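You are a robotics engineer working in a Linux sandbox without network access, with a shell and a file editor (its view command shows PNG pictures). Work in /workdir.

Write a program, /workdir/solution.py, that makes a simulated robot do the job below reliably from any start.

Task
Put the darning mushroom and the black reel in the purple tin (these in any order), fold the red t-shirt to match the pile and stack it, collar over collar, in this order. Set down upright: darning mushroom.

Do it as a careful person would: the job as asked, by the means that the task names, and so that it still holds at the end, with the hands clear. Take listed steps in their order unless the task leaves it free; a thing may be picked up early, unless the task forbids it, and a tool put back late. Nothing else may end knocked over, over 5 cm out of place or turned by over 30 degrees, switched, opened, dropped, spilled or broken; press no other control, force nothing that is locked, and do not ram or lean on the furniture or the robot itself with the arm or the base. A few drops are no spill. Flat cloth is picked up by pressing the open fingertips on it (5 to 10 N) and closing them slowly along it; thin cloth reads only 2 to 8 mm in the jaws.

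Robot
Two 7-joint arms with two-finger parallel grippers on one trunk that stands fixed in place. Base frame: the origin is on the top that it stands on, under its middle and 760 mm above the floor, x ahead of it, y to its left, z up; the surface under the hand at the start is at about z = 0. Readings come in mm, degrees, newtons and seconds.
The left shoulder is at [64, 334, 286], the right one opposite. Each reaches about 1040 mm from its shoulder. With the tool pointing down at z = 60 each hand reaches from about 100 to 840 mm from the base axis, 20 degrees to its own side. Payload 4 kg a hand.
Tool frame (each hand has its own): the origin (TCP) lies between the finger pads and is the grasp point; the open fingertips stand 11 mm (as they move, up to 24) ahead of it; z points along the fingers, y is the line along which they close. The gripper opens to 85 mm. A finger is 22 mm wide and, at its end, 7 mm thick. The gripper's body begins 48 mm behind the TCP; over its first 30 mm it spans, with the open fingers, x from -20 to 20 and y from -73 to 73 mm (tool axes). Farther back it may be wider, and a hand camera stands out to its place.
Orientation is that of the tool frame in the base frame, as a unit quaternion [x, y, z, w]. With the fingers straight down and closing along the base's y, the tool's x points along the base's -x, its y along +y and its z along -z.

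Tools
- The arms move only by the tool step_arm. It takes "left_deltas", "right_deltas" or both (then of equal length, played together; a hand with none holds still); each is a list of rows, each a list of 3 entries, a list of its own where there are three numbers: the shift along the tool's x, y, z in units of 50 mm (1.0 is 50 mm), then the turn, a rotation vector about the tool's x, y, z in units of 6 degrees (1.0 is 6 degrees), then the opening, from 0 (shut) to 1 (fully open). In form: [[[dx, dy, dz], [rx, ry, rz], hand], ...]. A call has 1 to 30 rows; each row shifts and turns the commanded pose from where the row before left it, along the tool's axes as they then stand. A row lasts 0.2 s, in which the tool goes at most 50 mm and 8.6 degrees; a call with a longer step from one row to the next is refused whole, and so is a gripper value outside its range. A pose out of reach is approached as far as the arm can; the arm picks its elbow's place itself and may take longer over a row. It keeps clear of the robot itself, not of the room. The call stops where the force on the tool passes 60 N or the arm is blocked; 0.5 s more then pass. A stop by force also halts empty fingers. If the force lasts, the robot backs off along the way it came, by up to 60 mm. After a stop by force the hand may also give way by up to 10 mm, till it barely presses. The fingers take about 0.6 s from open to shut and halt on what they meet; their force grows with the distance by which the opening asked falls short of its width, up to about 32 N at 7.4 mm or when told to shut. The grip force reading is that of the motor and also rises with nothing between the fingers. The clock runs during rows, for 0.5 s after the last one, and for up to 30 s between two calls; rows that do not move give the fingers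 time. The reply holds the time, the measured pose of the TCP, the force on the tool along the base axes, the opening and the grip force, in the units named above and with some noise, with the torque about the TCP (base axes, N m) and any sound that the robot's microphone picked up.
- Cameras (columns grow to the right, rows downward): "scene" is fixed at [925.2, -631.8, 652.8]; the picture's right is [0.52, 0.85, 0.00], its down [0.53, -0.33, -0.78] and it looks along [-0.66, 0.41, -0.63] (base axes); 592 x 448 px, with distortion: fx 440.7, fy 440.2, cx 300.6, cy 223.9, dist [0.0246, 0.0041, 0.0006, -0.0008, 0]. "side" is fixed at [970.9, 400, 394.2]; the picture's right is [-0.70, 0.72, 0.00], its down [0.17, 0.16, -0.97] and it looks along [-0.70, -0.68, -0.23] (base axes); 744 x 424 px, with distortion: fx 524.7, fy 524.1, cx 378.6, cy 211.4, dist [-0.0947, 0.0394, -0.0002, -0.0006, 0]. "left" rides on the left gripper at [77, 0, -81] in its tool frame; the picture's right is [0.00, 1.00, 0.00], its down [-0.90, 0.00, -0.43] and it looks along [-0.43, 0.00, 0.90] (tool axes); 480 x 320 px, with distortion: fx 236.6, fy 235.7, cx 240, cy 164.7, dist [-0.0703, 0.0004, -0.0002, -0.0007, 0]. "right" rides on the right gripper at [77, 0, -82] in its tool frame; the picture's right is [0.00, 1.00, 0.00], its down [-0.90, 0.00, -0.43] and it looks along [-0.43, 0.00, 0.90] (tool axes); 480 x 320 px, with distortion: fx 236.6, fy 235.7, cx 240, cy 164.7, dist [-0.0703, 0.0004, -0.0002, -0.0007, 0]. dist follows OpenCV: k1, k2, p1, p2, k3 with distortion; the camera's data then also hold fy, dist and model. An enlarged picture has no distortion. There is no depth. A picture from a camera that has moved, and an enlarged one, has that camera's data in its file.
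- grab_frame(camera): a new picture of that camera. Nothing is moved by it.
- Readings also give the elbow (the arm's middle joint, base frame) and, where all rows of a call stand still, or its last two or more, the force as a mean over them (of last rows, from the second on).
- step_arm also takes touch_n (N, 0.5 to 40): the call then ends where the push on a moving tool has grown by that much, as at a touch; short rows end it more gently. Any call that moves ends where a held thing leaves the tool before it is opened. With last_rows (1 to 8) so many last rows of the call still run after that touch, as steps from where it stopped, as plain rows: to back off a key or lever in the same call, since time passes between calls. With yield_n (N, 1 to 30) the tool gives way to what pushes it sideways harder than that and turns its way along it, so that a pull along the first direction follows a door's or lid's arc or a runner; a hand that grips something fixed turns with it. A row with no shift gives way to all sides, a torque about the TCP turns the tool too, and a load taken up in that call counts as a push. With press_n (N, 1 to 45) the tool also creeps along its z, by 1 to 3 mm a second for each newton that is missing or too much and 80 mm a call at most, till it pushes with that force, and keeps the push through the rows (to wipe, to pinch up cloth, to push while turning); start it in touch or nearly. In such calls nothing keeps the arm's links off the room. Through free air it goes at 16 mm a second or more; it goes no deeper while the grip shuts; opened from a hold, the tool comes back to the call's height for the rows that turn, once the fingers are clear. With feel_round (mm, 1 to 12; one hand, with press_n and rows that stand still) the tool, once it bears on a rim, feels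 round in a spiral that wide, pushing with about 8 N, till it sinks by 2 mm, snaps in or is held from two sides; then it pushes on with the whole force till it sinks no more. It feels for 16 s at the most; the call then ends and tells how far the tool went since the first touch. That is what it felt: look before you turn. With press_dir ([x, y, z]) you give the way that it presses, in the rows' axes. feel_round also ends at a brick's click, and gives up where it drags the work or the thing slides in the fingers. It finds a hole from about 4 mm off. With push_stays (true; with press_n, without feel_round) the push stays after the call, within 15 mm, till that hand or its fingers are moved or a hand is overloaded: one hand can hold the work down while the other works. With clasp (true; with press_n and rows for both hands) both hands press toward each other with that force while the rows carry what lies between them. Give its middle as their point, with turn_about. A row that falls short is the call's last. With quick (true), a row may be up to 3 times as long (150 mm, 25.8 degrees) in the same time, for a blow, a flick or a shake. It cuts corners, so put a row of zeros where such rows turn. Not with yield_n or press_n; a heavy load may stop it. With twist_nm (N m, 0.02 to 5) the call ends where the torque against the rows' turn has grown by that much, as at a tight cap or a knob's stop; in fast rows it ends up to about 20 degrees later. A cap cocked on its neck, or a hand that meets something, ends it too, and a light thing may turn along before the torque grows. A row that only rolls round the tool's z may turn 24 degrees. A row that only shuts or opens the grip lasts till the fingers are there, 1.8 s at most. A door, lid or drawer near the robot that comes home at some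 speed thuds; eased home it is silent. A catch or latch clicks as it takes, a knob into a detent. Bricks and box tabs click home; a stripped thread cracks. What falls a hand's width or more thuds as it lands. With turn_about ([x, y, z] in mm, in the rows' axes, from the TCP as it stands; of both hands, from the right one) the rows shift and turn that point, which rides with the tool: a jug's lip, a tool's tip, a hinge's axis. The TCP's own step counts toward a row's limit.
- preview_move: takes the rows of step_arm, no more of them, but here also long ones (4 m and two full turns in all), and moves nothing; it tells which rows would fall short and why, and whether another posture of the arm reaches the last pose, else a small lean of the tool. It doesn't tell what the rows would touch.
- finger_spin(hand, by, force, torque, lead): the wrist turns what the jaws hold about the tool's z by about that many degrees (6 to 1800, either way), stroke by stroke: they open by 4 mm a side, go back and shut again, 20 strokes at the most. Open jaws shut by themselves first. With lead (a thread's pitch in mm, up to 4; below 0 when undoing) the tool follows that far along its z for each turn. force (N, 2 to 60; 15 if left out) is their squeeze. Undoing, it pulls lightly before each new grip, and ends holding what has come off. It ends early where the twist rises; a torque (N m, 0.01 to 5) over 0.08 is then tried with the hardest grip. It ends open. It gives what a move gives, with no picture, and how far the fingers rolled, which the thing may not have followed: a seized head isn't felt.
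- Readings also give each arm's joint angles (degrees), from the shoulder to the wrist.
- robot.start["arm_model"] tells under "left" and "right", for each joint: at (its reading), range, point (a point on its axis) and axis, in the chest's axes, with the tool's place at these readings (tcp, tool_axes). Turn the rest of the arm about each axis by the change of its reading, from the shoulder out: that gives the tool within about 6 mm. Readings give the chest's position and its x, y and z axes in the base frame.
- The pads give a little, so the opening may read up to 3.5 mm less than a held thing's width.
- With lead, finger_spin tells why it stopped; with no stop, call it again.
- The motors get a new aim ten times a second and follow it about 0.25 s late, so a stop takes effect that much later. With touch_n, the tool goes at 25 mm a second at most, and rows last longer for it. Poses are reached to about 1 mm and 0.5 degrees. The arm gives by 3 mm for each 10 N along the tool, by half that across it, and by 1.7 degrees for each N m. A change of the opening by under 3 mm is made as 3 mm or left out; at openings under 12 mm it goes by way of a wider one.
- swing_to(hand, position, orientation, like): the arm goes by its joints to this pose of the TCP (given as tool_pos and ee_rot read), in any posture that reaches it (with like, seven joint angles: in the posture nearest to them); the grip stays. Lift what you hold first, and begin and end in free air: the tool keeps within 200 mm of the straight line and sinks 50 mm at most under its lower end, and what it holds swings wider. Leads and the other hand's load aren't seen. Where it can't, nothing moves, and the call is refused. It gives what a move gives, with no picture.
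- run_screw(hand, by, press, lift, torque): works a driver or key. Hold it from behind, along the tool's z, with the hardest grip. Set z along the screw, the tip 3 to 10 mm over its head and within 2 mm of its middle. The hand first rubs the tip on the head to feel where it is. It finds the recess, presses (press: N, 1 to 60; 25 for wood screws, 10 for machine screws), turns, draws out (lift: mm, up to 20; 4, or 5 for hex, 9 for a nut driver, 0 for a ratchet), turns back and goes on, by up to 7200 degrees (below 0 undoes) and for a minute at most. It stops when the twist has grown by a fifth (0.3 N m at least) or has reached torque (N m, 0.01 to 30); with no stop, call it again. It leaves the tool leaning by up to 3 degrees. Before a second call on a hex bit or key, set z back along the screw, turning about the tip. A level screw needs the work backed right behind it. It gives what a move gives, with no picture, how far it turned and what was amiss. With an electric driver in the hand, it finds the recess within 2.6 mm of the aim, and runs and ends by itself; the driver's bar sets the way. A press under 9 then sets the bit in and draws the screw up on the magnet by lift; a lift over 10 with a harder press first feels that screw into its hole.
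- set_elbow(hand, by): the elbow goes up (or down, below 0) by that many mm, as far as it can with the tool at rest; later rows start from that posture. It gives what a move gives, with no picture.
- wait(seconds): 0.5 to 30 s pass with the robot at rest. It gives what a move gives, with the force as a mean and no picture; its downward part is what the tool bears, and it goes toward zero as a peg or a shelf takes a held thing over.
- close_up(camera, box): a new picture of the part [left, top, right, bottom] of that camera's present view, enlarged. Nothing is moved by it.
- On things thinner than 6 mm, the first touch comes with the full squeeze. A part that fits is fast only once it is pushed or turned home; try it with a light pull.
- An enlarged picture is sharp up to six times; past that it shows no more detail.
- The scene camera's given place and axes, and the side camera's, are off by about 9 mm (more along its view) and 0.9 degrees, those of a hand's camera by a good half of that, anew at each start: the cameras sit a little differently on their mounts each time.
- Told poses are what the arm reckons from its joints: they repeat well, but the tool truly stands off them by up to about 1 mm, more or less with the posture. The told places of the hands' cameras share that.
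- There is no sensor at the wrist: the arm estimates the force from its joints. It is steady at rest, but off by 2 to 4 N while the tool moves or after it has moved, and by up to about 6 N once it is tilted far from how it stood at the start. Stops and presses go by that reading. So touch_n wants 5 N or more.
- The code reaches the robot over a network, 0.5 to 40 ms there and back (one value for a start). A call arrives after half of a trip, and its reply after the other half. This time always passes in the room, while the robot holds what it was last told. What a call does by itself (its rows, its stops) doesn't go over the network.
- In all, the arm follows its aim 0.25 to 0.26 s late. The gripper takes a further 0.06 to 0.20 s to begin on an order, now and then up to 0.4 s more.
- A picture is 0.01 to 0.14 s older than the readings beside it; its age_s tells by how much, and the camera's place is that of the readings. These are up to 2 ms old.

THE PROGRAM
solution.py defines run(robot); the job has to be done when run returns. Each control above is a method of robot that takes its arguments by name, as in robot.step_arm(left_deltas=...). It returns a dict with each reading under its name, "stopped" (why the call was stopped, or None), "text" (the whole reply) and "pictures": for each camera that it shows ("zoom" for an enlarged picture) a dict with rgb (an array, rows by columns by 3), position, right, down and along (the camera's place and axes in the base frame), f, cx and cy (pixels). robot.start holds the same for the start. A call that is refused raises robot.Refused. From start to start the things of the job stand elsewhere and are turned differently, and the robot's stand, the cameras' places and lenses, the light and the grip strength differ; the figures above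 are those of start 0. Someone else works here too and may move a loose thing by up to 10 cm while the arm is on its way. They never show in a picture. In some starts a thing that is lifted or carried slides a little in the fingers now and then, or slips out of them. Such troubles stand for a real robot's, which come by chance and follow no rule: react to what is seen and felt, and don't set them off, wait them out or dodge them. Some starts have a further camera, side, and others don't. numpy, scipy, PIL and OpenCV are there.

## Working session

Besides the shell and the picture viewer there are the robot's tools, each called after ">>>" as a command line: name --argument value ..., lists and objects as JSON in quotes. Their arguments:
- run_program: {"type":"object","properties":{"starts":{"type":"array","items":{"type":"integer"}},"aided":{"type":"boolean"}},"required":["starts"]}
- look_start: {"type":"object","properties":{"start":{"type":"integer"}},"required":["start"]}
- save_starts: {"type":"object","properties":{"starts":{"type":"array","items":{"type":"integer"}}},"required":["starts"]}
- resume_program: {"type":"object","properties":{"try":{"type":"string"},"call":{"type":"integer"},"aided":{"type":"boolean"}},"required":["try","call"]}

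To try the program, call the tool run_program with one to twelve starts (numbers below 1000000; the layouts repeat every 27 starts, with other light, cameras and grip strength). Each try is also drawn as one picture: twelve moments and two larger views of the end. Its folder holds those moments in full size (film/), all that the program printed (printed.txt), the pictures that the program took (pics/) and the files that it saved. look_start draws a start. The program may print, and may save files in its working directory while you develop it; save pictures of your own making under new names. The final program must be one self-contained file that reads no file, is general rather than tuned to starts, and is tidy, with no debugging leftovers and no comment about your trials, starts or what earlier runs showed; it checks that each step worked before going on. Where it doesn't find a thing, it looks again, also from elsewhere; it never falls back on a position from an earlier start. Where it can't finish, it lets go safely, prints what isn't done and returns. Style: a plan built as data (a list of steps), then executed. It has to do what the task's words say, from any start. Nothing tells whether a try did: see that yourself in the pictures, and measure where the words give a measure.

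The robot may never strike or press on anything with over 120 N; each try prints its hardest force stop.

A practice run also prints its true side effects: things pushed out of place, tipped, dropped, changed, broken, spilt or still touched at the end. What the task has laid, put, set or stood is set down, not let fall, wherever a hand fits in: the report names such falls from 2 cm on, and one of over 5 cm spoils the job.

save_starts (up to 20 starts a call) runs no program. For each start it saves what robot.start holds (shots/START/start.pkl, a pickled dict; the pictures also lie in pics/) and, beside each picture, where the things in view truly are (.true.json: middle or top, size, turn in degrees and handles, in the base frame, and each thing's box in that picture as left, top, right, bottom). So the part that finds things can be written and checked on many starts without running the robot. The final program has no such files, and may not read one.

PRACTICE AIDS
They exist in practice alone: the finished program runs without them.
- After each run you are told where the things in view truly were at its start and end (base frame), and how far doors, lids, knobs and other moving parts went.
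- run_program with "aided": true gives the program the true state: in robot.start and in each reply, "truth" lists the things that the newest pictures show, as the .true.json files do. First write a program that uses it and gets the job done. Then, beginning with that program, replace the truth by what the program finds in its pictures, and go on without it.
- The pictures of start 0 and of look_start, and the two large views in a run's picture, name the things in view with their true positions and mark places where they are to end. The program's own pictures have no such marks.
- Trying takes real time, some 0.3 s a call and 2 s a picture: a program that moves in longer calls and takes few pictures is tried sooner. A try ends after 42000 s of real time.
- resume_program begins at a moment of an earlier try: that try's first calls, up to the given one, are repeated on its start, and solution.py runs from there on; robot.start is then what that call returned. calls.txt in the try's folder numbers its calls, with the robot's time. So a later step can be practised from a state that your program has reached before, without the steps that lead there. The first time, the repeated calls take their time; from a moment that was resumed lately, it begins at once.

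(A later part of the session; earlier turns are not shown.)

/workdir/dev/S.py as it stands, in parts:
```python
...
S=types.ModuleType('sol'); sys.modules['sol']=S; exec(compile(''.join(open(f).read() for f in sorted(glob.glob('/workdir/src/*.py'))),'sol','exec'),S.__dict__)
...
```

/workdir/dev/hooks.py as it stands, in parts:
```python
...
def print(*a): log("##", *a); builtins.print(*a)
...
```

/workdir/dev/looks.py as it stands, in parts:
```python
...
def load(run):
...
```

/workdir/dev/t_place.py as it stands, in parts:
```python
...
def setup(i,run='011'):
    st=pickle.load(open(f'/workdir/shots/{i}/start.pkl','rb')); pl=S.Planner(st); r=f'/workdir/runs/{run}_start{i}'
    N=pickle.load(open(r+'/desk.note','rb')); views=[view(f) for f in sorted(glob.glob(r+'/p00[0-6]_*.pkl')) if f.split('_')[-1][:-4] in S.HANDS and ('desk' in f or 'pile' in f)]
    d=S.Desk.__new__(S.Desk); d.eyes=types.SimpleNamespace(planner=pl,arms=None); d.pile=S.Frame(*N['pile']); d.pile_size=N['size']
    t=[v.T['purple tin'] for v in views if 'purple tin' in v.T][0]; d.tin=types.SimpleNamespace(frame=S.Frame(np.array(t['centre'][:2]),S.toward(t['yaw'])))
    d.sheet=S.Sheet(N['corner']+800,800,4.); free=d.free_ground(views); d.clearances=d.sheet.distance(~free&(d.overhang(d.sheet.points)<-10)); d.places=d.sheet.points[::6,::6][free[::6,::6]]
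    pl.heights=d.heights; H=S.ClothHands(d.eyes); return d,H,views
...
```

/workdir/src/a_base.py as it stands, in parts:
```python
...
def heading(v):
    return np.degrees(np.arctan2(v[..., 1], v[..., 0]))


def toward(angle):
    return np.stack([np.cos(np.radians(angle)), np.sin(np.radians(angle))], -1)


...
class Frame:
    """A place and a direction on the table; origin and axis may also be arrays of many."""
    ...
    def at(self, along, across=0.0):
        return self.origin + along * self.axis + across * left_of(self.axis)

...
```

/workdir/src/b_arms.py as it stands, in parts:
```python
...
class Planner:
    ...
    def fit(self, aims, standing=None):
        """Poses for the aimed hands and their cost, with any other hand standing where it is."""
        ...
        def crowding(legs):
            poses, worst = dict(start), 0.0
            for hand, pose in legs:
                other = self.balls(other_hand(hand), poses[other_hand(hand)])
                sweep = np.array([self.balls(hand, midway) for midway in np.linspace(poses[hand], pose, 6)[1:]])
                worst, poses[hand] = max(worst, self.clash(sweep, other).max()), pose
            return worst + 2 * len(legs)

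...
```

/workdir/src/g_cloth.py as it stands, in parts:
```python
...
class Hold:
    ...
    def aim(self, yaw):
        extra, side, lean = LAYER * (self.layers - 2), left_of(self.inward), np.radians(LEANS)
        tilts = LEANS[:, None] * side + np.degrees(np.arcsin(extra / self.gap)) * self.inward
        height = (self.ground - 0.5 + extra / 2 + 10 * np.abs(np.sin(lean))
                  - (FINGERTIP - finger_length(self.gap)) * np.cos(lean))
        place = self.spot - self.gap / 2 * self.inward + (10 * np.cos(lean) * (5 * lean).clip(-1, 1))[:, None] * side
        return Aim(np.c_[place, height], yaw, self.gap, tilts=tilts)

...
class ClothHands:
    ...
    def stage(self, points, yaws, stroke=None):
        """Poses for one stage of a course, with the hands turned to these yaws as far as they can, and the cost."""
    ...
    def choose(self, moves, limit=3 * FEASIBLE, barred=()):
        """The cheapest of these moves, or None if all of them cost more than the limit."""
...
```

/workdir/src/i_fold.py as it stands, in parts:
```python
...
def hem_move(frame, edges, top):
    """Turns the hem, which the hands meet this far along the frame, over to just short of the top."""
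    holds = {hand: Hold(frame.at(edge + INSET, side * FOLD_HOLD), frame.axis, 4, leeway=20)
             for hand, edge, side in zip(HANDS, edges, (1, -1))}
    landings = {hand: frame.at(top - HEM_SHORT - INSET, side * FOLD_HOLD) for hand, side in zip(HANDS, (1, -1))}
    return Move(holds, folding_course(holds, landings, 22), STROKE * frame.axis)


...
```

```bash
cd /workdir && cat dev/hooks.py dev/t_place.py dev/S.py dev/looks.py; ls runs runs/011* | head -60
```

```text
# ================================================================ development hooks
import builtins, pickle, time, traceback
MOCK = globals().get("MOCK", False)
DEV = dict(n=0, tag="start", job=None, truth=None, t0=time.time(), time=0)
np.set_printoptions(precision=0, suppress=True, linewidth=250)
def log(*a):
    with open("log.txt", "a") as f: builtins.print(*a, file=f)
def ints(v): return np.rint(np.asarray(v, float)).astype(int).tolist()
def print(*a): log("##", *a); builtins.print(*a)
class Spy:
    def __init__(s, robot): s.r = robot; s.start = robot.start; s.Refused = robot.Refused
    def report(s, r, hands, what, t, goals):
        DEV["time"] = r["time"]; parts = []
        for h in hands:
            parts.append(f"{h[0]} {ints(DEV['job'].arms.measured(h, 0)[:6])} F{ints(r[h + '_ft_force'])} g{r[h + '_finger_gap']} j{ints(r[h + '_joint angles'])}".replace(", ", " "))
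        log(f"  . {DEV['tag']} t={r['time']} {what} [{time.time() - t:.0f}s]", " | ".join(parts), goals)
        for l in r["text"].split("\n"):
            if l and not l.startswith(("left_", "right_", "time", "chest")) and "joints allow" not in l: log("  !", l[:260])
    def step_arm(s, **kw):
        if time.time() - DEV["t0"] > DEV.get("limit", 8400): raise RuntimeError("dev time limit")
        t = time.time(); r = s.r.step_arm(**kw); DEV["job"].arms.reply = r
        s.report(r, [h for h in HANDS if h + "_deltas" in kw], f"n{len(kw.get('left_deltas') or kw.get('right_deltas'))}", t, "")
        return r
    def swing_to(s, **kw):
        t = time.time()
        try: r = s.r.swing_to(**kw)
        except s.Refused as e: log("  ! swing refused", kw["hand"], ints(kw["position"]), ints(kw["like"]), str(e)[:200]); raise
        DEV["job"].arms.reply = r; s.report(r, [kw["hand"]], "swing", t, "like" + str(ints(kw["like"])).replace(", ", " "))
        return r
    def preview_move(s, **kw):
        try: r = s.r.preview_move(**kw)
        except s.Refused as e: log("  ! preview refused", str(e)[:200]); raise
        log("  PREVIEW", len(kw.get('left_deltas') or kw.get('right_deltas')), r["text"][:420].replace("\n", " / ")); return r
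    def keep(s, r, key, name):
        p = dict(r["pictures"][key]); p["truth"] = r.get("truth"); p["time"] = DEV["time"]
        cam = name.lstrip("z"); p["gains"] = DEV["job"].eyes.gains[cam]; p["offset"] = np.array(DEV["job"].eyes.offsets.get(cam, np.zeros(3)))
        if DEV["job"]: p["pose"] = {h: moved(DEV["job"].arms.now(h), gap=DEV["job"].arms.gap(h)) for h in HANDS}
        DEV["file"] = f"p{DEV['n']:03d}_{DEV['tag']}_{name}.pkl"
        pickle.dump(p, open(DEV["file"], "wb")); DEV["n"] += 1
        for t in r.get("truth") or []:
            if "centre" in t or "own_corners" in t: DEV.setdefault("things", {})[t["name"]] = t
        return r
    def grab_frame(s, camera): return s.keep(s.r.grab_frame(camera=camera), camera, camera)
    def close_up(s, camera, box): return s.keep(s.r.close_up(camera=camera, box=box), "zoom", "z" + camera)
def snap(*cams):
    for c in cams:
        if c in DEV["spy"].start["pictures"] and not MOCK: DEV["spy"].grab_frame(c)
def hook(cls, name, tag=None, before=None, after=None):
    f = getattr(cls, name)
    def g(*a, **k):
        old = DEV["tag"]; DEV["tag"] = tag or old; t = time.process_time()
        try:
            if before: before(*a, **k)
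            r = f(*a, **k); DEV["cpu"] = time.process_time() - t
            if after: after(r, *a, **k)
            return r
        except Trouble as e:
            if tag: log("  trouble in", name, e)
            raise
        finally: DEV["tag"] = old
    setattr(cls, name, g)
def true(name): return DEV.get("things", {}).get(name, {})
def shirt_truth():
    t = true("red t-shirt")
    return np.array(t["own_corners"] + [t["neck"]], float) if t else None
def true_face():
    C = shirt_truth()
    if C is None: return 0
    cross = lambda a, b, c: (b[0] - a[0]) * (c[1] - a[1]) - (b[1] - a[1]) * (c[0] - a[0])
    return int(np.sign(sum(cross(C[0], C[i], C[i + 1]) for i in (1, 2)) + cross(C[2], C[4], C[3]))) * (1 if MOCK else FACE_SIGN)
FACE_SIGN = -1
def note(**kw): pickle.dump(kw, open(DEV["file"][:-4] + ".note", "wb"))
def after_look(c, shirt, *a):
    C = shirt_truth(); note(outline=c.outline)
    log(f"LOOK {DEV['file']} t={DEV['time']} wall={time.time() - DEV['t0']:.0f} spread {c.spread:.2f} truth", None if C is None else ints(C), true("red t-shirt").get("lies_open"), true("red t-shirt").get("top_z"))
hook(Job, "__init__", after=lambda r, job, robot: DEV.update(job=job))
def after_desk(r, d, eyes, tin):
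    log("DESK", ints(d.pile.origin), ints(heading(d.pile.axis)), ints(d.pile_size), "true", true("folded yellow t-shirt").get("centre"), true("folded yellow t-shirt").get("yaw"), "places", len(d.places))
    pickle.dump(dict(corner=d.sheet.corner, clear=d.clearances.astype("f2"), pile=(d.pile.origin, d.pile.axis), size=d.pile_size, places=d.places), open("desk.note", "wb"))
hook(Desk, "__init__", "desk", after=after_desk)
hook(Desk, "find_pile", "pile")
hook(Tin, "look_for", "things")
hook(Tin, "approach", "approach")
hook(Tin, "stow", "stow")
hook(Tin, "track", after=lambda r, tin, v: log("TIN", DEV["file"], ints(tin.frame.origin), ints(heading(tin.frame.axis)), "true", true("purple tin").get("centre"), true("purple tin").get("yaw")))
hook(Tin, "locate", after=lambda r, tin, t, v, near, radius: log("FIND", DEV["file"], t.name, r, ints(tin.places.get(t, [0, 0])), round(float(t.find(v, tin.places[t], 15, tin.level(tin.places[t]))[1]), 2) if r else "", "true", true(t.name).get("centre"), true(t.name).get("tilt")))
hook(Shirt, "look", "look", after=after_look)
hook(Eyes, "calibrate", "cal", after=lambda r, e: log("CAL", {h: ints(o) for h, o in e.offsets.items()}))
hook(Cloth, "recognise", after=lambda r, c: log("LIE", r[0] and (LIES.index(r[0]), ints(r[1].origin), ints(heading(r[1].axis)), round(float(c.fit(r[0])[0]), 1), list(c.corners(*r)))))
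def after_verdict(r, s, c, f):
    e = PATTERN_SHEET.read(LIES[0].errors, f.local(c.outline))
    log("VERDICT", r, f"rough {c.roughness(f):.2f} (mean {e.mean():.1f} p96 {np.percentile(e, 96):.0f} ridges {c.ridges():.2f}) side {s.placer.side_cost(f):.1f} end {s.placer.end_cost(f):.1f} least {s.placer.least_cost:.1f}")
hook(Spreader, "can_be_folded", after=after_verdict)
_neckline = neckline
def neckline(view, nape, z, colour):
    r = _neckline(view, nape, z, colour); log("NECK", DEV["file"], round(float(r), 3), "true face", true_face() if colour is is_red else "")
    if colour is is_red: note(nape=(nape.origin, nape.axis), z=z, face=true_face())
    if MOCK: return float(true_face() == -1) if colour is is_red else float(nape.axis @ MOCK_COLLAR > 0)
    return r
hook(Shirt, "shows_front", "face")
def before_folded(s, c, length): log("FOLDED", ints(length), ints(c.extent(s.frame)), "pile", ints(c.extent(s.desk.pile)), "area", ints(c.sheet.area(c.mask) / 100), "ridges", round(float(c.ridges()), 2))
hook(Shirt, "folded", before=before_folded, after=lambda r, s, c, length: log("   ->", ints(s.frame.origin), ints(heading(s.frame.axis)), ints(c.extent(s.frame)), "fill", round(float(c.sheet.area(c.mask) / np.ptp(c.extent(s.frame), axis=0).prod()), 2)))
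hook(Shirt, "stack", after=lambda r, s: (s.shows_front(Frame(s.frame.at(s.folded(s.look(PILE_TOP + 10), 229)[1] - NECK[0]), s.frame.axis), PILE_TOP + 12)))
hook(Placer, "__init__", after=lambda r, p, *a: log("PLACER cpu", round(DEV["cpu"], 1), "least", round(float(p.least_cost), 1)))
hook(Placer, "end_cost", "rate")
hook(ClothHands, "choose", after=lambda m, *a: DEV["tag"] != "rate" and log("CHOSE", m and f"cost {m.cost:.1f} span {m.span:.0f} " + " ".join(f"{h} {ints(o.spot)} in {ints(heading(o.inward))} -> {ints(m.path[-1][h][:3])}" for h, o in m.holds.items()) + f" stroke {ints(heading(m.stroke))}", f"cpu {DEV['cpu']:.1f}"))
hook(ClothHands, "correction", after=lambda r, s, hand, hold, cloth: (note(spot=hold.spot + r, inward=hold.inward, outline=cloth.outline + r), log("CORR", DEV["file"], ints(r))))
hook(ClothHands, "pinch", "pinch", after=lambda r, s, move, c: snap(*move.holds))
hook(ClothHands, "stretch", "stretch", after=lambda r, s, span: log("STRETCH", ints(span), "->", ints(r)))
hook(ClothHands, "perform", "carry")
hook(ClothHands, "get_ready", "ready", after=lambda r, *a: r or log("NOT READY"))
hook(ClothHands, "let_go", "letgo", before=lambda s, hands, stroke: snap("scene", *hands), after=lambda r, s, hands, stroke: snap(*hands))
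hook(Job, "let_go", "recover", before=lambda job: snap("scene", "side"))
for _n in ("drags", "relayings"): hook(Spreader, _n, before=lambda *a, _n=_n: log("TRY", _n))
for _n in ("fold_side", "fold_hem", "stack"): hook(Shirt, _n, before=lambda s, *a, _n=_n: log("STEP", _n, *a))
_run = run
def run(robot):
    DEV["spy"] = Spy(robot)
    if "setup" in globals(): setup(robot)
    try: _run(DEV["spy"])
    except Exception: log(traceback.format_exc()); builtins.print(traceback.format_exc()[-600:])
    DEV["tag"] = "end"; snap("scene", "side"); log("END t", DEV["time"], "wall", round(time.time() - DEV["t0"]))
# t_place.py START: placement costs on the real desk map of run 011 (pictures re-used)
import sys,os,types,time; sys.path.insert(0,'/workdir/dev')
from S import *
def setup(i,run='011'):
    st=pickle.load(open(f'/workdir/shots/{i}/start.pkl','rb')); pl=S.Planner(st); r=f'/workdir/runs/{run}_start{i}'
    N=pickle.load(open(r+'/desk.note','rb')); views=[view(f) for f in sorted(glob.glob(r+'/p00[0-6]_*.pkl')) if f.split('_')[-1][:-4] in S.HANDS and ('desk' in f or 'pile' in f)]
    d=S.Desk.__new__(S.Desk); d.eyes=types.SimpleNamespace(planner=pl,arms=None); d.pile=S.Frame(*N['pile']); d.pile_size=N['size']
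    t=[v.T['purple tin'] for v in views if 'purple tin' in v.T][0]; d.tin=types.SimpleNamespace(frame=S.Frame(np.array(t['centre'][:2]),S.toward(t['yaw'])))
    d.sheet=S.Sheet(N['corner']+800,800,4.); free=d.free_ground(views); d.clearances=d.sheet.distance(~free&(d.overhang(d.sheet.points)<-10)); d.places=d.sheet.points[::6,::6][free[::6,::6]]
    pl.heights=d.heights; H=S.ClothHands(d.eyes); return d,H,views
if __name__=='__main__':
  ims=[]
  for i in map(int,sys.argv[1:]):
    d,H,views=setup(i); t=time.time(); P=S.Placer(d,H); print('start',i,'cpu',round(time.time()-t),'least',round(P.least_cost,1))
    a0=S.heading(d.pile.axis); I=lambda v:np.rint(v).astype(int).tolist(); D=lambda p:I(d.pile.local(p)+[404,280]); A=lambda v:I(S.wrap(S.heading(v)-a0))
    def parts(fr):
        c=lambda m:m and round(m.cost,1)
        return f"crowd {max(d.crowding(fr.at(u,s*v),-5) for s in(1,-1) for u,v in ((10,150),(325,225),(430,75))):.1f} side {P.side_cost(fr):.1f} hem {c(H.choose([S.hem_move(fr,(0,0),440)],99))} stack {c(H.choose([S.stack_move(fr,(433,433),212,440,d)],99))}"
    for c,fr in sorted(P.samples,key=lambda s:s[0]+P.side_cost(s[1]))[:5]: print('  sample',D(fr.origin),A(fr.axis),parts(fr))
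    u,w=np.meshgrid(np.arange(-450,250,1.5),np.arange(-800,200,1.5),indexing='ij'); G=d.pile.at(u[...,None],w[...,None])
    im=np.zeros(G.shape[:2]+(3,),'f4')
    for v in views[::-1]:
        px=v.project(np.dstack([G,np.zeros(u.shape)])).astype('f4'); ok=cv2.remap(1-v.hidden,px,None,cv2.INTER_NEAREST)>0; im[ok]=cv2.remap(v.rgb,px,None,cv2.INTER_LINEAR)[ok]
    im[np.abs(d.sheet.read(d.clearances,G))<2.5]=(0,255,0); im[np.abs(d.overhang(G))<1]=(0,255,255); im=np.ascontiguousarray(im.clip(0,255).astype('u1'))
    for k,r in enumerate(sorted(P.relays,key=lambda r:P.rankings[r][0][0])[:9]):
        c,fr=P.rankings[r][0]; res=r.result(fr); frames,cost=P.layings(S.HANDS,r.span,r.side,r.shape,-10); lay=cost[((frames.origin==fr.origin)&(frames.axis==fr.axis)).all(1)][0]
        holds={h:S.Hold(fr.at(150,r.side*r.span/2*w),fr.axis) for h,w in zip(S.HANDS,(1,-1))}
        mv=H.choose([S.Move(holds,S.laying_course(holds,r.span,fr,r.side,r.shape[:,0].max()),-34*fr.axis)],99)
        print(' '.join(f'{n[0]}{s:+d}' for n,s in r.pair),'f%+d'%r.face,'rank %.1f'%c,'laying %.1f'%lay,'crowd %.1f'%max(d.crowding(fr.at(u,v),-10) for u,v in r.shape),'real',mv and round(mv.cost),'shirt',D(res.origin),A(res.axis),'quick %.1f'%P.folding_cost(res),parts(res) if r.finishes and P.folding_cost(res)<25 else '')
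        if k<2: cv2.polylines(im,[np.rint((d.pile.local(np.array([res.at(*p) for p in S.PATTERN]))+[450,800])[:,::-1]/1.5).astype('i4')],True,[(255,255,0),(255,0,255)][k],1)
    ims.append(im)
  show(ims,len(ims))
import sys,glob,types,pickle,os,numpy as np,cv2
from PIL import Image
S=types.ModuleType('sol'); sys.modules['sol']=S; exec(compile(''.join(open(f).read() for f in sorted(glob.glob('/workdir/src/*.py'))),'sol','exec'),S.__dict__)
_pl={}; WB=True; CAL=not os.environ.get('NOCAL'); OFF=pickle.load(open('/workdir/dev/offsets.pkl','rb'))
def view(f):
    p=pickle.load(open(f,'rb')); cam=f[:-4].split('_')[-1].lstrip('z'); st=int(f.split('start')[1].split('/')[0]); gp=f'/workdir/shots/{st}/start.pkl'
    v=S.View(p,p['gains'] if 'gains' in p else S.white_gains(pickle.load(open(gp,'rb'))['pictures'][cam]['rgb']) if os.path.exists(gp) and WB else 1.)
    if cam in S.HANDS and 'pose' in p and CAL: v.position+=S.axes_of(p['pose'][cam])@p.get('offset',OFF.get((st,cam),np.zeros(3)))
    v.T={}; v.p=p; v.name=f.split('start')[1].replace('.pkl','')
    for t in p.get('truth') or []:
        if 'centre' in t: v.T[t['name']]=t
    cam=f[:-4].split('_')[-1]; cam=cam[1:] if cam[0]=='z' else cam; v.cam=cam; v.zoom=f[:-4].split('_')[-1][0]=='z'
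    if 'pose' in p:
        i=int(f.split('start')[1].split('/')[0])%27
        if i not in _pl: _pl[i]=S.Planner(pickle.load(open(f'/workdir/shots/{i}/start.pkl','rb')))
        for h,pose in p['pose'].items():
            first=len(S.HAND_BALLS)*(h==cam); v.hide_balls(_pl[i].balls(h,pose)[first:],S.RADII[first:])
            if h==cam: v.hide_fingers(pose)
    return v
def show(ims,cols,gamma=.75):
    ims=list(ims)
    while len(ims)%cols: ims.append(ims[0]*0)
    im=np.vstack([np.hstack(ims[i:i+cols]) for i in range(0,len(ims),cols)]).clip(0,255); Image.fromarray((255*(im/255.)**gamma).astype('u1')).save('/workdir/view/a.png')
def label(im,t,y=12): im=np.ascontiguousarray(im); cv2.putText(im,t,(2,y),0,.38,(255,255,0),1); return im
# looks.py RUN -> builds dev/looks_RUN.pkl: list of dict(start,file,rgb,mask,truth,centre)
import sys; sys.path.insert(0,'/workdir/dev')
from S import *
def truth(v):
    for t in v.p.get('truth') or []:
        if t['name']=='red t-shirt' and 'own_corners' in t: return np.array(t['own_corners']+[t['neck']],float)
def load(run):
    fn=f'/workdir/dev/looks_{run}.pkl'
    if os.path.exists(fn): return pickle.load(open(fn,'rb'))
    L=[]
    for r in sorted(glob.glob(f'/workdir/runs/{run}_start*'),key=lambda r:int(r.split('start')[1])):
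        last=None
        for n in sorted(glob.glob(r+'/p*_look_*.note')):
            o=pickle.load(open(n,'rb'))['outline']; v=view(n[:-5]+'.pkl'); T=truth(v)
            if T is None or (last is not None and np.abs(T-last).max()<6): continue
            last=T; c=(o.min(0)+o.max(0))/2; sh=S.Sheet(c,440,2.); m,_=S.silhouette([v],sh,5,S.is_red)
            L.append(dict(start=int(r.split('start')[1]),n=int(os.path.basename(n)[1:4]),file=n[:-5]+'.pkl',rgb=v.from_above(sh,5)[0].clip(0,255).astype('u1'),mask=m,truth=T,centre=c))
    pickle.dump(L,open(fn,'wb')); return L
def tile(d,px=150,half=330,draw=None,text=''):
    a=int((440-half)/2); im=d['rgb'][a:-a,a:-a].astype('f4'); im=im*(110/max(np.median(im[d['mask'][a:-a,a:-a]][:,0]),30))
    im=np.ascontiguousarray(cv2.resize(im,(px,px),interpolation=cv2.INTER_AREA).clip(0,255).astype('u1'))
    P=lambda p:np.rint(((np.asarray(p)[...,:2]-d['centre']+half)*px/(2*half))[...,::-1]).astype('i4')
    if draw: draw(im,P)
    for p,col in zip(d['truth'],[(0,255,0),(0,160,0),(0,255,255),(60,120,255),(255,255,255)]): cv2.circle(im,tuple(P(p).tolist()),2,col,-1)
    return label(im,f"{d['start']}/{d['n']} {text}",10)
if __name__=='__main__':
    L=load(sys.argv[1]); print(len(L)); st=[int(s) for s in sys.argv[2].split(',')] if len(sys.argv)>2 else None
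    show([tile(d) for d in L if st is None or d['start'] in st],13,.8)
runs:
003_start1
004_start1
005_start1
005_start16
005_start2
005_start6
006_start1
006_start10
006_start16
006_start2
006_start21
006_start22
006_start23
006_start5
006_start6
006_start7
007_start1
007_start10
007_start16
007_start2
007_start21
007_start22
007_start23
007_start5
007_start6
007_start7
008_start23
009_start16
010_start0
010_start1
010_start11
010_start13
010_start16
010_start19
010_start25
010_start3
010_start4
010_start5
010_start8
010_start9
011_start0
011_start1
011_start11
011_start12
011_start2
011_start3
011_start4
011_start5
011_start6
011_start7
011_start8
011_start9
012_start0
012_start1
012_start2
012_start3
012_start4
012_start5
013_start11
```

```bash
cd /workdir && ls runs/011_start1 | head -30; sed -i "s#t=\[v.T\['purple tin'\] for v in views if 'purple tin' in v.T\]\[0\]#t=[T['purple tin'] for T in (view(f).T for f in sorted(glob.glob(r+'/p0[01]*_things_*.pkl'))) if 'purple tin' in T][0]#" dev/t_place.py && time python3 dev/t_place.py 1 0 11
```

```text
calls.txt
desk.note
film
film.png
log.txt
p000_desk_scene.pkl
p001_desk_scene.pkl
p002_pile_left.pkl
p003_pile_zleft.pkl
p004_desk_right.pkl
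p005_desk_right.pkl
p006_start_scene.pkl
p007_things_left.pkl
p008_things_zleft.pkl
p009_things_zleft.pkl
p010_approach_left.pkl
p011_stow_left.pkl
p012_stow_left.pkl
p013_things_left.pkl
p014_things_zleft.pkl
p015_things_zleft.pkl
p016_approach_right.pkl
p017_stow_right.pkl
p018_stow_right.pkl
p019_look_right.note
p019_look_right.pkl
p020_pinch_right.note
p020_pinch_right.pkl
p021_pinch_right.pkl
p022_letgo_scene.pkl
start 1 cpu 9 least 16.5
  sample [126, -117] -32 crowd 0.1 side 0.9 hem 11.9 stack 5.8
  sample [122, -212] 28 crowd 0.0 side 0.7 hem 12.5 stack 1.1
  sample [79, -91] -42 crowd 0.0 side 0.5 hem 16.7 stack 14.2
  sample [130, -21] -42 crowd 0.0 side 0.2 hem 17.8 stack 6.0
  sample [58, -18] -22 crowd 0.0 side 0.3 hem 85.1 stack 1.1
c+1 h+1 f+1 rank 0.0 laying 1.8 crowd 0.1 real 5 shirt [106, -231] 22 quick 14.7 crowd 0.0 side 0.4 hem 19.8 stack 1.1
h+1 h-1 f+1 rank 2.5 laying 0.7 crowd 0.0 real 5 shirt [84, -31] -32 quick 18.4 crowd 0.0 side 0.3 hem 54.1 stack 1.6
h-1 c-1 f+1 rank 3.2 laying 0.8 crowd 0.1 real 8 shirt [247, 120] -86 quick 18.9 crowd 0.0 side 0.6 hem 55.3 stack 57.5
c+1 c-1 f-1 rank 5.5 laying 0.5 crowd 0.0 real 6 shirt [405, -287] 128 quick 32.5 
c-1 h-1 f-1 rank 6.3 laying 1.1 crowd 0.4 real 6 shirt [113, -291] 52 quick 29.6 
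c+1 c-1 f+1 rank 8.1 laying 0.2 crowd 0.0 real 29 shirt [113, -70] -42 quick 18.0 
h-1 h+1 f-1 rank 8.6 laying 0.7 crowd 0.0 real 9 shirt [79, -91] -2 quick 18.9 
h+1 h-1 f-1 rank 8.8 laying 3.8 crowd 0.2 real 5 shirt [386, -414] 108 quick 30.3 
h+1 c+1 f-1 rank 9.0 laying 0.8 crowd 0.1 real 8 shirt [247, 120] -86 quick 18.9 
start 0 cpu 9 least 10.7
  sample [-4, 110] -37 crowd 0.4 side 0.6 hem 3.8 stack 4.2
  sample [-44, -59] -17 crowd 0.0 side 0.1 hem 2.9 stack 5.0
  sample [11, 58] -27 crowd 0.2 side 0.3 hem 1.4 stack 5.0
  sample [-39, 77] -27 crowd 0.7 side 0.7 hem 4.8 stack 2.0
  sample [-24, 26] -27 crowd 0.0 side 0.1 hem 3.0 stack 5.6
h+1 h-1 f+1 rank 0.0 laying 2.5 crowd 0.0 real 2 shirt [-14, -2] -17 quick 8.2 crowd 0.0 side 0.1 hem 2.4 stack 4.4
c+1 c-1 f+1 rank 6.0 laying 0.7 crowd 0.0 real 4 shirt [109, -26] -37 quick 19.1 
h-1 c-1 f+1 rank 8.5 laying 3.4 crowd 0.0 real 3 shirt [172, 113] -91 quick 30.1 
c+1 c-1 f-1 rank 8.6 laying 2.8 crowd 0.4 real 12 shirt [342, -158] 163 quick 30.5 
h+1 h-1 f-1 rank 10.0 laying 3.2 crowd 0.0 real 6 shirt [447, -255] 153 quick 30.4 
h+1 c+1 f+1 rank 11.0 laying 4.7 crowd 0.0 real 4 shirt [388, 16] -123 quick 30.6 
h-1 c-1 f-1 rank 11.5 laying 3.9 crowd 0.0 real 10 shirt [439, -18] -163 quick 30.1 
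c+1 h+1 f-1 rank 15.3 laying 3.1 crowd 0.0 real 7 shirt [161, -343] 69 quick 30.3 
c-1 h-1 f-1 rank 15.3 laying 3.5 crowd 0.0 real 3 shirt [137, -310] 67 quick 30.2 
start 11 cpu 5 least 17.6
  sample [103, -103] -14 crowd 0.2 side 0.3 hem 8.6 stack 4.3
  sample [67, 92] -74 crowd 0.0 side 0.2 hem 59.2 stack None
  sample [163, 86] -84 crowd 0.0 side 0.3 hem None stack None
  sample [213, 107] -74 crowd 0.0 side 0.3 hem None stack None
  sample [210, 59] -94 crowd 0.0 side 0.3 hem None stack None
h+1 h-1 f+1 rank 0.0 laying 5.4 crowd 2.0 real 2 shirt [103, -103] -4 quick 12.2 crowd 0.1 side 0.3 hem 8.2 stack 1.3
c-1 h-1 f+1 rank 2.8 laying 8.3 crowd 0.7 real 27 shirt [85, -103] -8 quick 12.2 crowd 0.0 side 0.3 hem 10.3 stack 1.6
h-1 c-1 f+1 rank 3.4 laying 2.5 crowd 0.4 real 5 shirt [275, 80] -88 quick 18.6 crowd 0.0 side 0.3 hem None stack None
c+1 c-1 f-1 rank 6.3 laying 1.2 crowd 0.8 real 0 shirt [530, -153] 176 quick 30.7 
c+1 c-1 f+1 rank 8.6 laying 2.2 crowd 0.0 real 35 shirt [247, 48] -84 quick 18.6 
h+1 c+1 f-1 rank 10.9 laying 2.4 crowd 0.6 real 4 shirt [276, 104] -88 quick 18.7 
c-1 c+1 f-1 rank 11.1 laying 2.2 crowd 0.0 real 35 shirt [247, 48] -84 quick 18.6 
c+1 h+1 f+1 rank 11.3 laying 5.2 crowd 0.1 real 3 shirt [128, -376] 50 quick 23.8 crowd 0.0 side 0.3 hem None stack 1.9
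h-1 c-1 f-1 rank 11.7 laying 6.7 crowd 2.1 real 12 shirt [529, -130] -180 quick 30.8 
real	0m35.697s
user	0m36.107s
sys	0m0.344s
```

```bash
cd /workdir && cat > /tmp/h1.py <<'E'
import sys; sys.path.insert(0,'/workdir/dev')
from t_place import *
np.set_printoptions(precision=0,suppress=True,linewidth=200)
d,H,views=setup(1); pl=H.planner
for o,a in (((122,-212),28),((126,-117),-32),((110,-130),0),((100,-130),0),((90,-130),0),((130,-130),0)):
    fr=S.Frame(np.array(o,float),S.toward(a))
    m=H.choose([S.hem_move(fr,(0,0),440)],199)
    if not m: print(o,a,None); continue
    print(o,a,'cost %.1f'%m.cost,'pinch %.1f'%pl.fit({h:ho.aim(m.yaws[h]) for h,ho in m.holds.items()})[1],[round(pl.fit({h:ho.aim(m.yaws[h])})[1],1) for h,ho in m.holds.items()],'inw',[round(S.heading(h.inward)) for h in m.holds.values()],m.pinches)
    print('   path',[round(H.stage(p,m.yaws,m.stroke if k==4 else None)[1],1) for k,(p,t) in enumerate(m.course)], m.path[-1], 'side', max(d.crowding(fr.at(u,s*v),-5) for s in(1,-1) for u,v in ((10,150),(325,225),(430,75))))
E
python3 /tmp/h1.py
```

```text
(122, -212) 28 cost 16.8 pinch 12.2 [np.float64(0.4), np.float64(3.0)] inw [48, 48] {'left': array([  92., -152.,    4.,  -42.,  -19.,   24.,   40.]), 'right': array([ 155., -269.,    6.,  -42.,  -28.,   32.,   40.])}
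   path [np.float64(0.6), np.float64(0.2), np.float64(0.2), np.float64(0.2), np.float64(0.3)] {'left': array([442.,  33.,  23., -42.,   4.,  -4.,   0.]), 'right': array([504., -83.,  26., -42., -18.,  16.,   0.])} side 0.0
(126, -117) -32 cost 12.0 pinch 7.3 [np.float64(0.6), np.float64(0.4)] inw [-52, -32] {'left': array([163., -63.,   6.,  38., -30., -30.,  40.]), 'right': array([  90., -183.,    3.,   58.,   -9.,  -23.,   40.])}
   path [np.float64(1.5), np.float64(0.7), np.float64(0.3), np.float64(0.3), np.float64(2.7)] {'left': array([ 498., -272.,   29.,   38.,   -4.,  -24.,    0.]), 'right': array([ 429., -384.,   23.,   58.,    3.,    5.,    0.])} side 0.007499565398909315
(110, -130) 0 cost 68.7 pinch 65.9 [np.float64(20.7), np.float64(0.4)] inw [0, -20] {'left': array([114., -64.,  -1., -90.,   5.,   0.,  40.]), 'right': array([ 112., -197.,    5.,   70.,   -8.,  -35.,   40.])}
   path [np.float64(0.8), np.float64(0.5), np.float64(0.3), np.float64(0.4), np.float64(0.7)] {'left': array([508., -64.,  27., -90.,   0., -30.,   0.]), 'right': array([ 508., -196.,   26.,   70.,    8.,   23.,    0.])} side 0.06612246299276621
(100, -130) 0 cost 82.6 pinch 77.6 [np.float64(9.9), np.float64(0.4)] inw [20, -20] {'left': array([105., -71.,  -1., -70.,   5.,   2.,  40.]), 'right': array([ 102., -197.,    4.,   70.,   -6.,  -30.,   40.])}
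   path [np.float64(0.9), np.float64(0.6), np.float64(0.5), np.float64(0.6), np.float64(1.1)] {'left': array([498., -64.,  28., -70.,   1., -25.,   0.]), 'right': array([ 498., -196.,   26.,   70.,    8.,   23.,    0.])} side 0.4318368063167679
(90, -130) 0 cost 95.6 pinch 90.5 [np.float64(15.4), np.float64(0.4)] inw [20, -20] {'left': array([ 95., -71.,  -1., -70.,   5.,   2.,  40.]), 'right': array([  92., -197.,    4.,   70.,   -6.,  -30.,   40.])}
   path [np.float64(0.9), np.float64(0.5), np.float64(0.5), np.float64(0.6), np.float64(1.2)] {'left': array([488., -64.,  28., -70.,   1., -25.,   0.]), 'right': array([ 488., -196.,   26.,   70.,    8.,   23.,    0.])} side 1.511564942770561
(130, -130) 0 cost 38.5 pinch 35.6 [np.float64(7.9), np.float64(2.9)] inw [-20, 0] {'left': array([132., -65.,   5.,  70.,  -8., -35.,  40.]), 'right': array([ 134., -205.,    3.,   90.,    5.,  -24.,   40.])}
   path [np.float64(0.9), np.float64(0.4), np.float64(0.3), np.float64(0.3), np.float64(0.3)] {'left': array([528., -64.,  26.,  70.,  -8., -23.,   0.]), 'right': array([ 528., -196.,   24.,   90.,    0.,   12.,    0.])} side 2.0173322810018033
```

View /workdir/view/a.png

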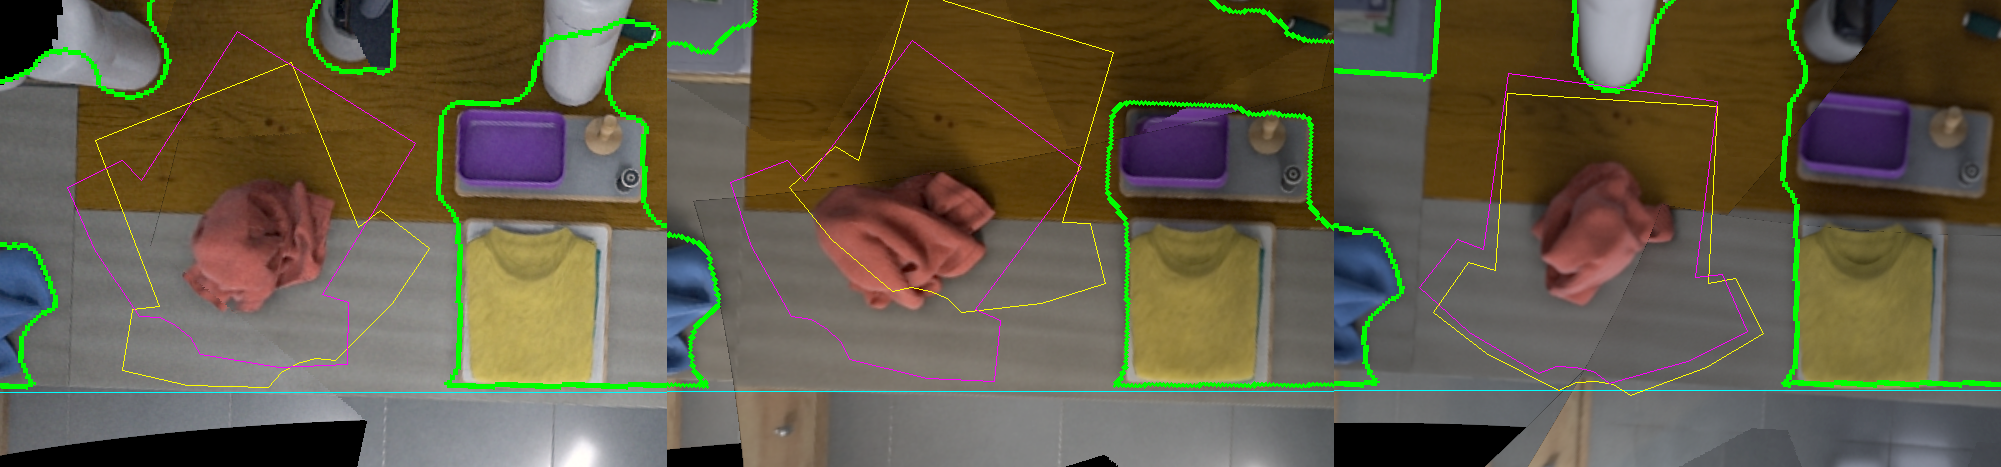

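```bash
cd /workdir && for s in 1 2 5 6 7 11; do echo "== $s"; grep -n -A14 "STEP fold_hem" runs/011_start$s/log.txt | grep -v "^.*CORR" | cut -c1-260 | head -14; done
```

```text
== 1
== 2
== 5
== 6
== 7
== 11
292:STEP fold_hem
293-  . look t=246.5 n5 [4s] r [315 -371 248 92 0 13] e2 F[0 0 1] g38.8 j[-90 41 -108 114 27 78 65]
294-LOOK p227_look_right.pkl t=246.5 wall=2906 spread 0.50 truth [[140, -337, 18], [165, -305, 9], [444, -327, 16], [461, -290, 13], [534, -311, 2]] 0.48 37.0
295-CHOSE cost 7.1 span 0 left [151, -261] in -17 -> [465, -245, 29] right [156, -389] in 3 -> [474, -373, 27] stroke 3 cpu 0.1
296-  . pinch t=252.4 n26 [18s] l [129 -264 74 73 -2 -24] e1 F[1 2 -1] g38.8 j[73 39 -10 101 -1 17 -151] | r [136 -383 77 -87 3 42] e2 F[-3 0 1] g38.8 j[-107 43 -41 136 10 50 -31]
299-  . pinch t=253.8 n4 [21s] l [129 -264 4 73 -2 -24] e2 F[1 2 3] g38.8 j[74 46 -9 103 -2 7 -149] | r [134 -381 7 -87 3 42] e3 F[-1 1 4] g39.1 j[-101 54 -32 137 18 37 -33]
300-  . pinch t=255.8 n5 [49s] l [146 -270 9 73 -2 -24] e1 F[0 3 3] g4.9 j[71 47 -11 101 -1 9 -148] | r [152 -380 12 -87 3 42] e3 F[-2 -1 0] g2.7 j[-98 54 -33 136 15 37 -35]
301-  . carry t=261.1 n23 [146s] l [465 -245 29 73 -5 -17] e2 F[2 1 -1] g3.4 j[40 62 -19 57 2 53 -122] | r [474 -373 27 -87 0 6] e3 F[-2 0 1] g2.7 j[-29 40 -27 110 19 36 -95]
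302-  . letgo t=264.3 n9 [113s] l [496 -243 99 73 -5 -17] e2 F[1 1 -1] g30.4 j[39 61 -20 45 2 66 -121] | r [504 -371 97 -87 0 6] e3 F[1 0 -2] g30.0 j[-30 36 -31 100 15 50 -93]
303-STEP stack
304-  . pile t=267.5 n13 [16s] l [387 28 362 69 5 12] e2 F[1 1 -2] g39.5 j[43 24 -14 64 17 100 -122] | r [504 -371 150 -87 0 6] e3 F[1 0 -1] g30.0 j[-31 31 -32 96 12 58 -91]
305-  . look t=271.7 n17 [11s] l [414 -24 420 -45 0 -7] e4 F[2 2 -2] g39.5 j[22 28 -41 50 15 101 -10] | r [316 -269 252 -88 1 -13] e2 F[2 -2 0] g38.8 j[-11 2 -40 113 13 72 -121]
306-LOOK p239_look_right.pkl t=271.7 wall=3294 spread 0.26 truth [[496, -330, 30], [479, -300, 20], [445, -326, 14], [460, -291, 11], [533, -311, 2]] 0.27 50.0
```

```bash
cd /workdir && cat runs/011_start*/log.txt | grep "  !" | sed 's/[0-9.]\+/N/g' | cut -c1-170 | sort | uniq -c | sort -rn | head -20; python3 -c "
import pickle
s=pickle.load(open('shots/1/start.pkl','rb'));print(s['arm_model']['left']['range'],s['arm_model']['right']['range'])"
```

```text
     42   ! left hand out of reach, approached as far as the arm can: row N (row N: the arm would meet the other arm; short by N mm and N degrees)
     21   ! left hand out of reach, approached as far as the arm can: row N (row N: the arm would meet the robot's body; short by N mm and N degrees)
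     13   ! stopped in row N (left hand): the force on the tool changed by as much as was asked; the commanded pose now lies on the row's line, as far along as the tool got
     11   ! stopped in row N (right hand): the force on the tool changed by as much as was asked; the commanded pose now lies on the row's line, as far along as the tool got
      7   ! right hand out of reach, approached as far as the arm can: row N (row N: the arm would meet the other arm; short by N mm and N degrees)
      1   ! right hand out of reach, approached as far as the arm can: row N (row N: the arm would meet the robot's body; short by N mm and N degrees)
[[-175.0, 175.0], [-126.0, 126.0], [-175.0, 175.0], [2.0, 145.0], [-175.0, 175.0], [-117.0, 117.0], [-175.0, 175.0]] [[-175.0, 175.0], [-126.0, 126.0], [-175.0, 175.0], [2.0, 145.0], [-175.0, 175.0], [-117.0, 117.0], [-175.0, 175.0]]
```

```bash
cd /workdir && for s in 0 1 2 3 4 5 6 7 8 9 11 12; do echo "== $s: $(grep -c '^CHOSE cost' runs/011_start$s/log.txt) moves; $(grep '^STEP' runs/011_start$s/log.txt | awk '{print $2 $3}' | tr '\n' ' ') $(grep '^END' runs/011_start$s/log.txt)"; grep '^##' runs/011_start$s/log.txt | cut -c1-120| uniq -c | head -8; done
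```

```text
== 0: 14 moves; fold_side1 fold_side-1 fold_hem fold_hem  END t 372.5 wall 5288
      1 ## fold up its hem: the cloth is not in the fingers
      1 ## fold up its hem: the cloth is not where it was seen
      1 ## not done: fold up its hem; stack it on the pile
== 1: 17 moves;  END t 469.5 wall 6558
      1 ## spread the shirt face down: a hand did not reach its pose
      2 ## spread the shirt face down: the cloth is not in the fingers
      1 ## spread the shirt face down: a hand did not reach its pose
      2 ## spread the shirt face down: the cloth is not where it was seen
      1 ## not done: spread the shirt face down; fold in its left side; fold in its right side; fold up its hem; stack it on the
== 2: 7 moves;  END t 138.2 wall 1173
      1 ## put the darning mushroom in the tin: the darning mushroom is not where it was seen
      6 ## spread the shirt face down: a hand did not reach its pose
      1 ## not done: spread the shirt face down; fold in its left side; fold in its right side; fold up its hem; stack it on the
== 3: 23 moves; fold_side1 fold_side1 fold_side-1 fold_side-1 fold_hem stack  END t 640.0 wall 8480
      1 ## put the darning mushroom in the tin: the darning mushroom is not where it was seen
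      2 ## spread the shirt face down: the cloth is not in the fingers
      1 ## fold in its left side: the cloth is not where it was seen
      1 ## fold in its right side: the cloth is not where it was seen
== 4: 19 moves; fold_side1  END t 615.2 wall 8406
      1 ## spread the shirt face down: the cloth is not in the fingers
== 5: 21 moves;  END t 598.9 wall 8492
      1 ## spread the shirt face down: a hand did not reach its pose
      2 ## spread the shirt face down: the cloth is not in the fingers
      1 ## spread the shirt face down: a hand did not reach its pose
      1 ## spread the shirt face down: the cloth is not in the fingers
== 6: 9 moves;  END t 221.4 wall 2855
      4 ## put the darning mushroom in the tin: a hand did not reach its pose
      1 ## put the black reel in the tin: a hand did not reach its pose
      1 ## spread the shirt face down: the cloth is not in the fingers
      5 ## spread the shirt face down: a hand did not reach its pose
      1 ## not done: put the darning mushroom in the tin; spread the shirt face down; fold in its left side; fold in its right s
== 7: 8 moves;  END t 204.3 wall 1779
      6 ## spread the shirt face down: the cloth is not where it was seen
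      1 ## not done: spread the shirt face down; fold in its left side; fold in its right side; fold up its hem; stack it on the
== 8: 21 moves;  END t 628.3 wall 8405
      2 ## spread the shirt face down: a hand did not reach its pose
      1 ## spread the shirt face down: the cloth is not in the fingers
== 9: 16 moves;  END t 431.7 wall 5958
      1 ## spread the shirt face down: the cloth is not where it was seen
      1 ## spread the shirt face down: the cloth is not in the fingers
      1 ## spread the shirt face down: the cloth is not where it was seen
      3 ## spread the shirt face down: the cloth is not in the fingers
      1 ## not done: spread the shirt face down; fold in its left side; fold in its right side; fold up its hem; stack it on the
== 11: 7 moves; fold_side1 fold_side-1 fold_hem stack  END t 294.9 wall 3808
      4 ## put the black reel in the tin: the black reel is not to be seen standing
      1 ## not done: put the black reel in the tin
== 12: 12 moves; fold_side1 fold_side-1 fold_hem fold_hem stack  END t 338.0 wall 5271
      1 ## fold up its hem: the cloth is not in the fingers
      1 ## all steps are done
```

```bash
cd /workdir && python3 dev/looks.py 011 1,2,5,6,7,11
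```

```text
150
```

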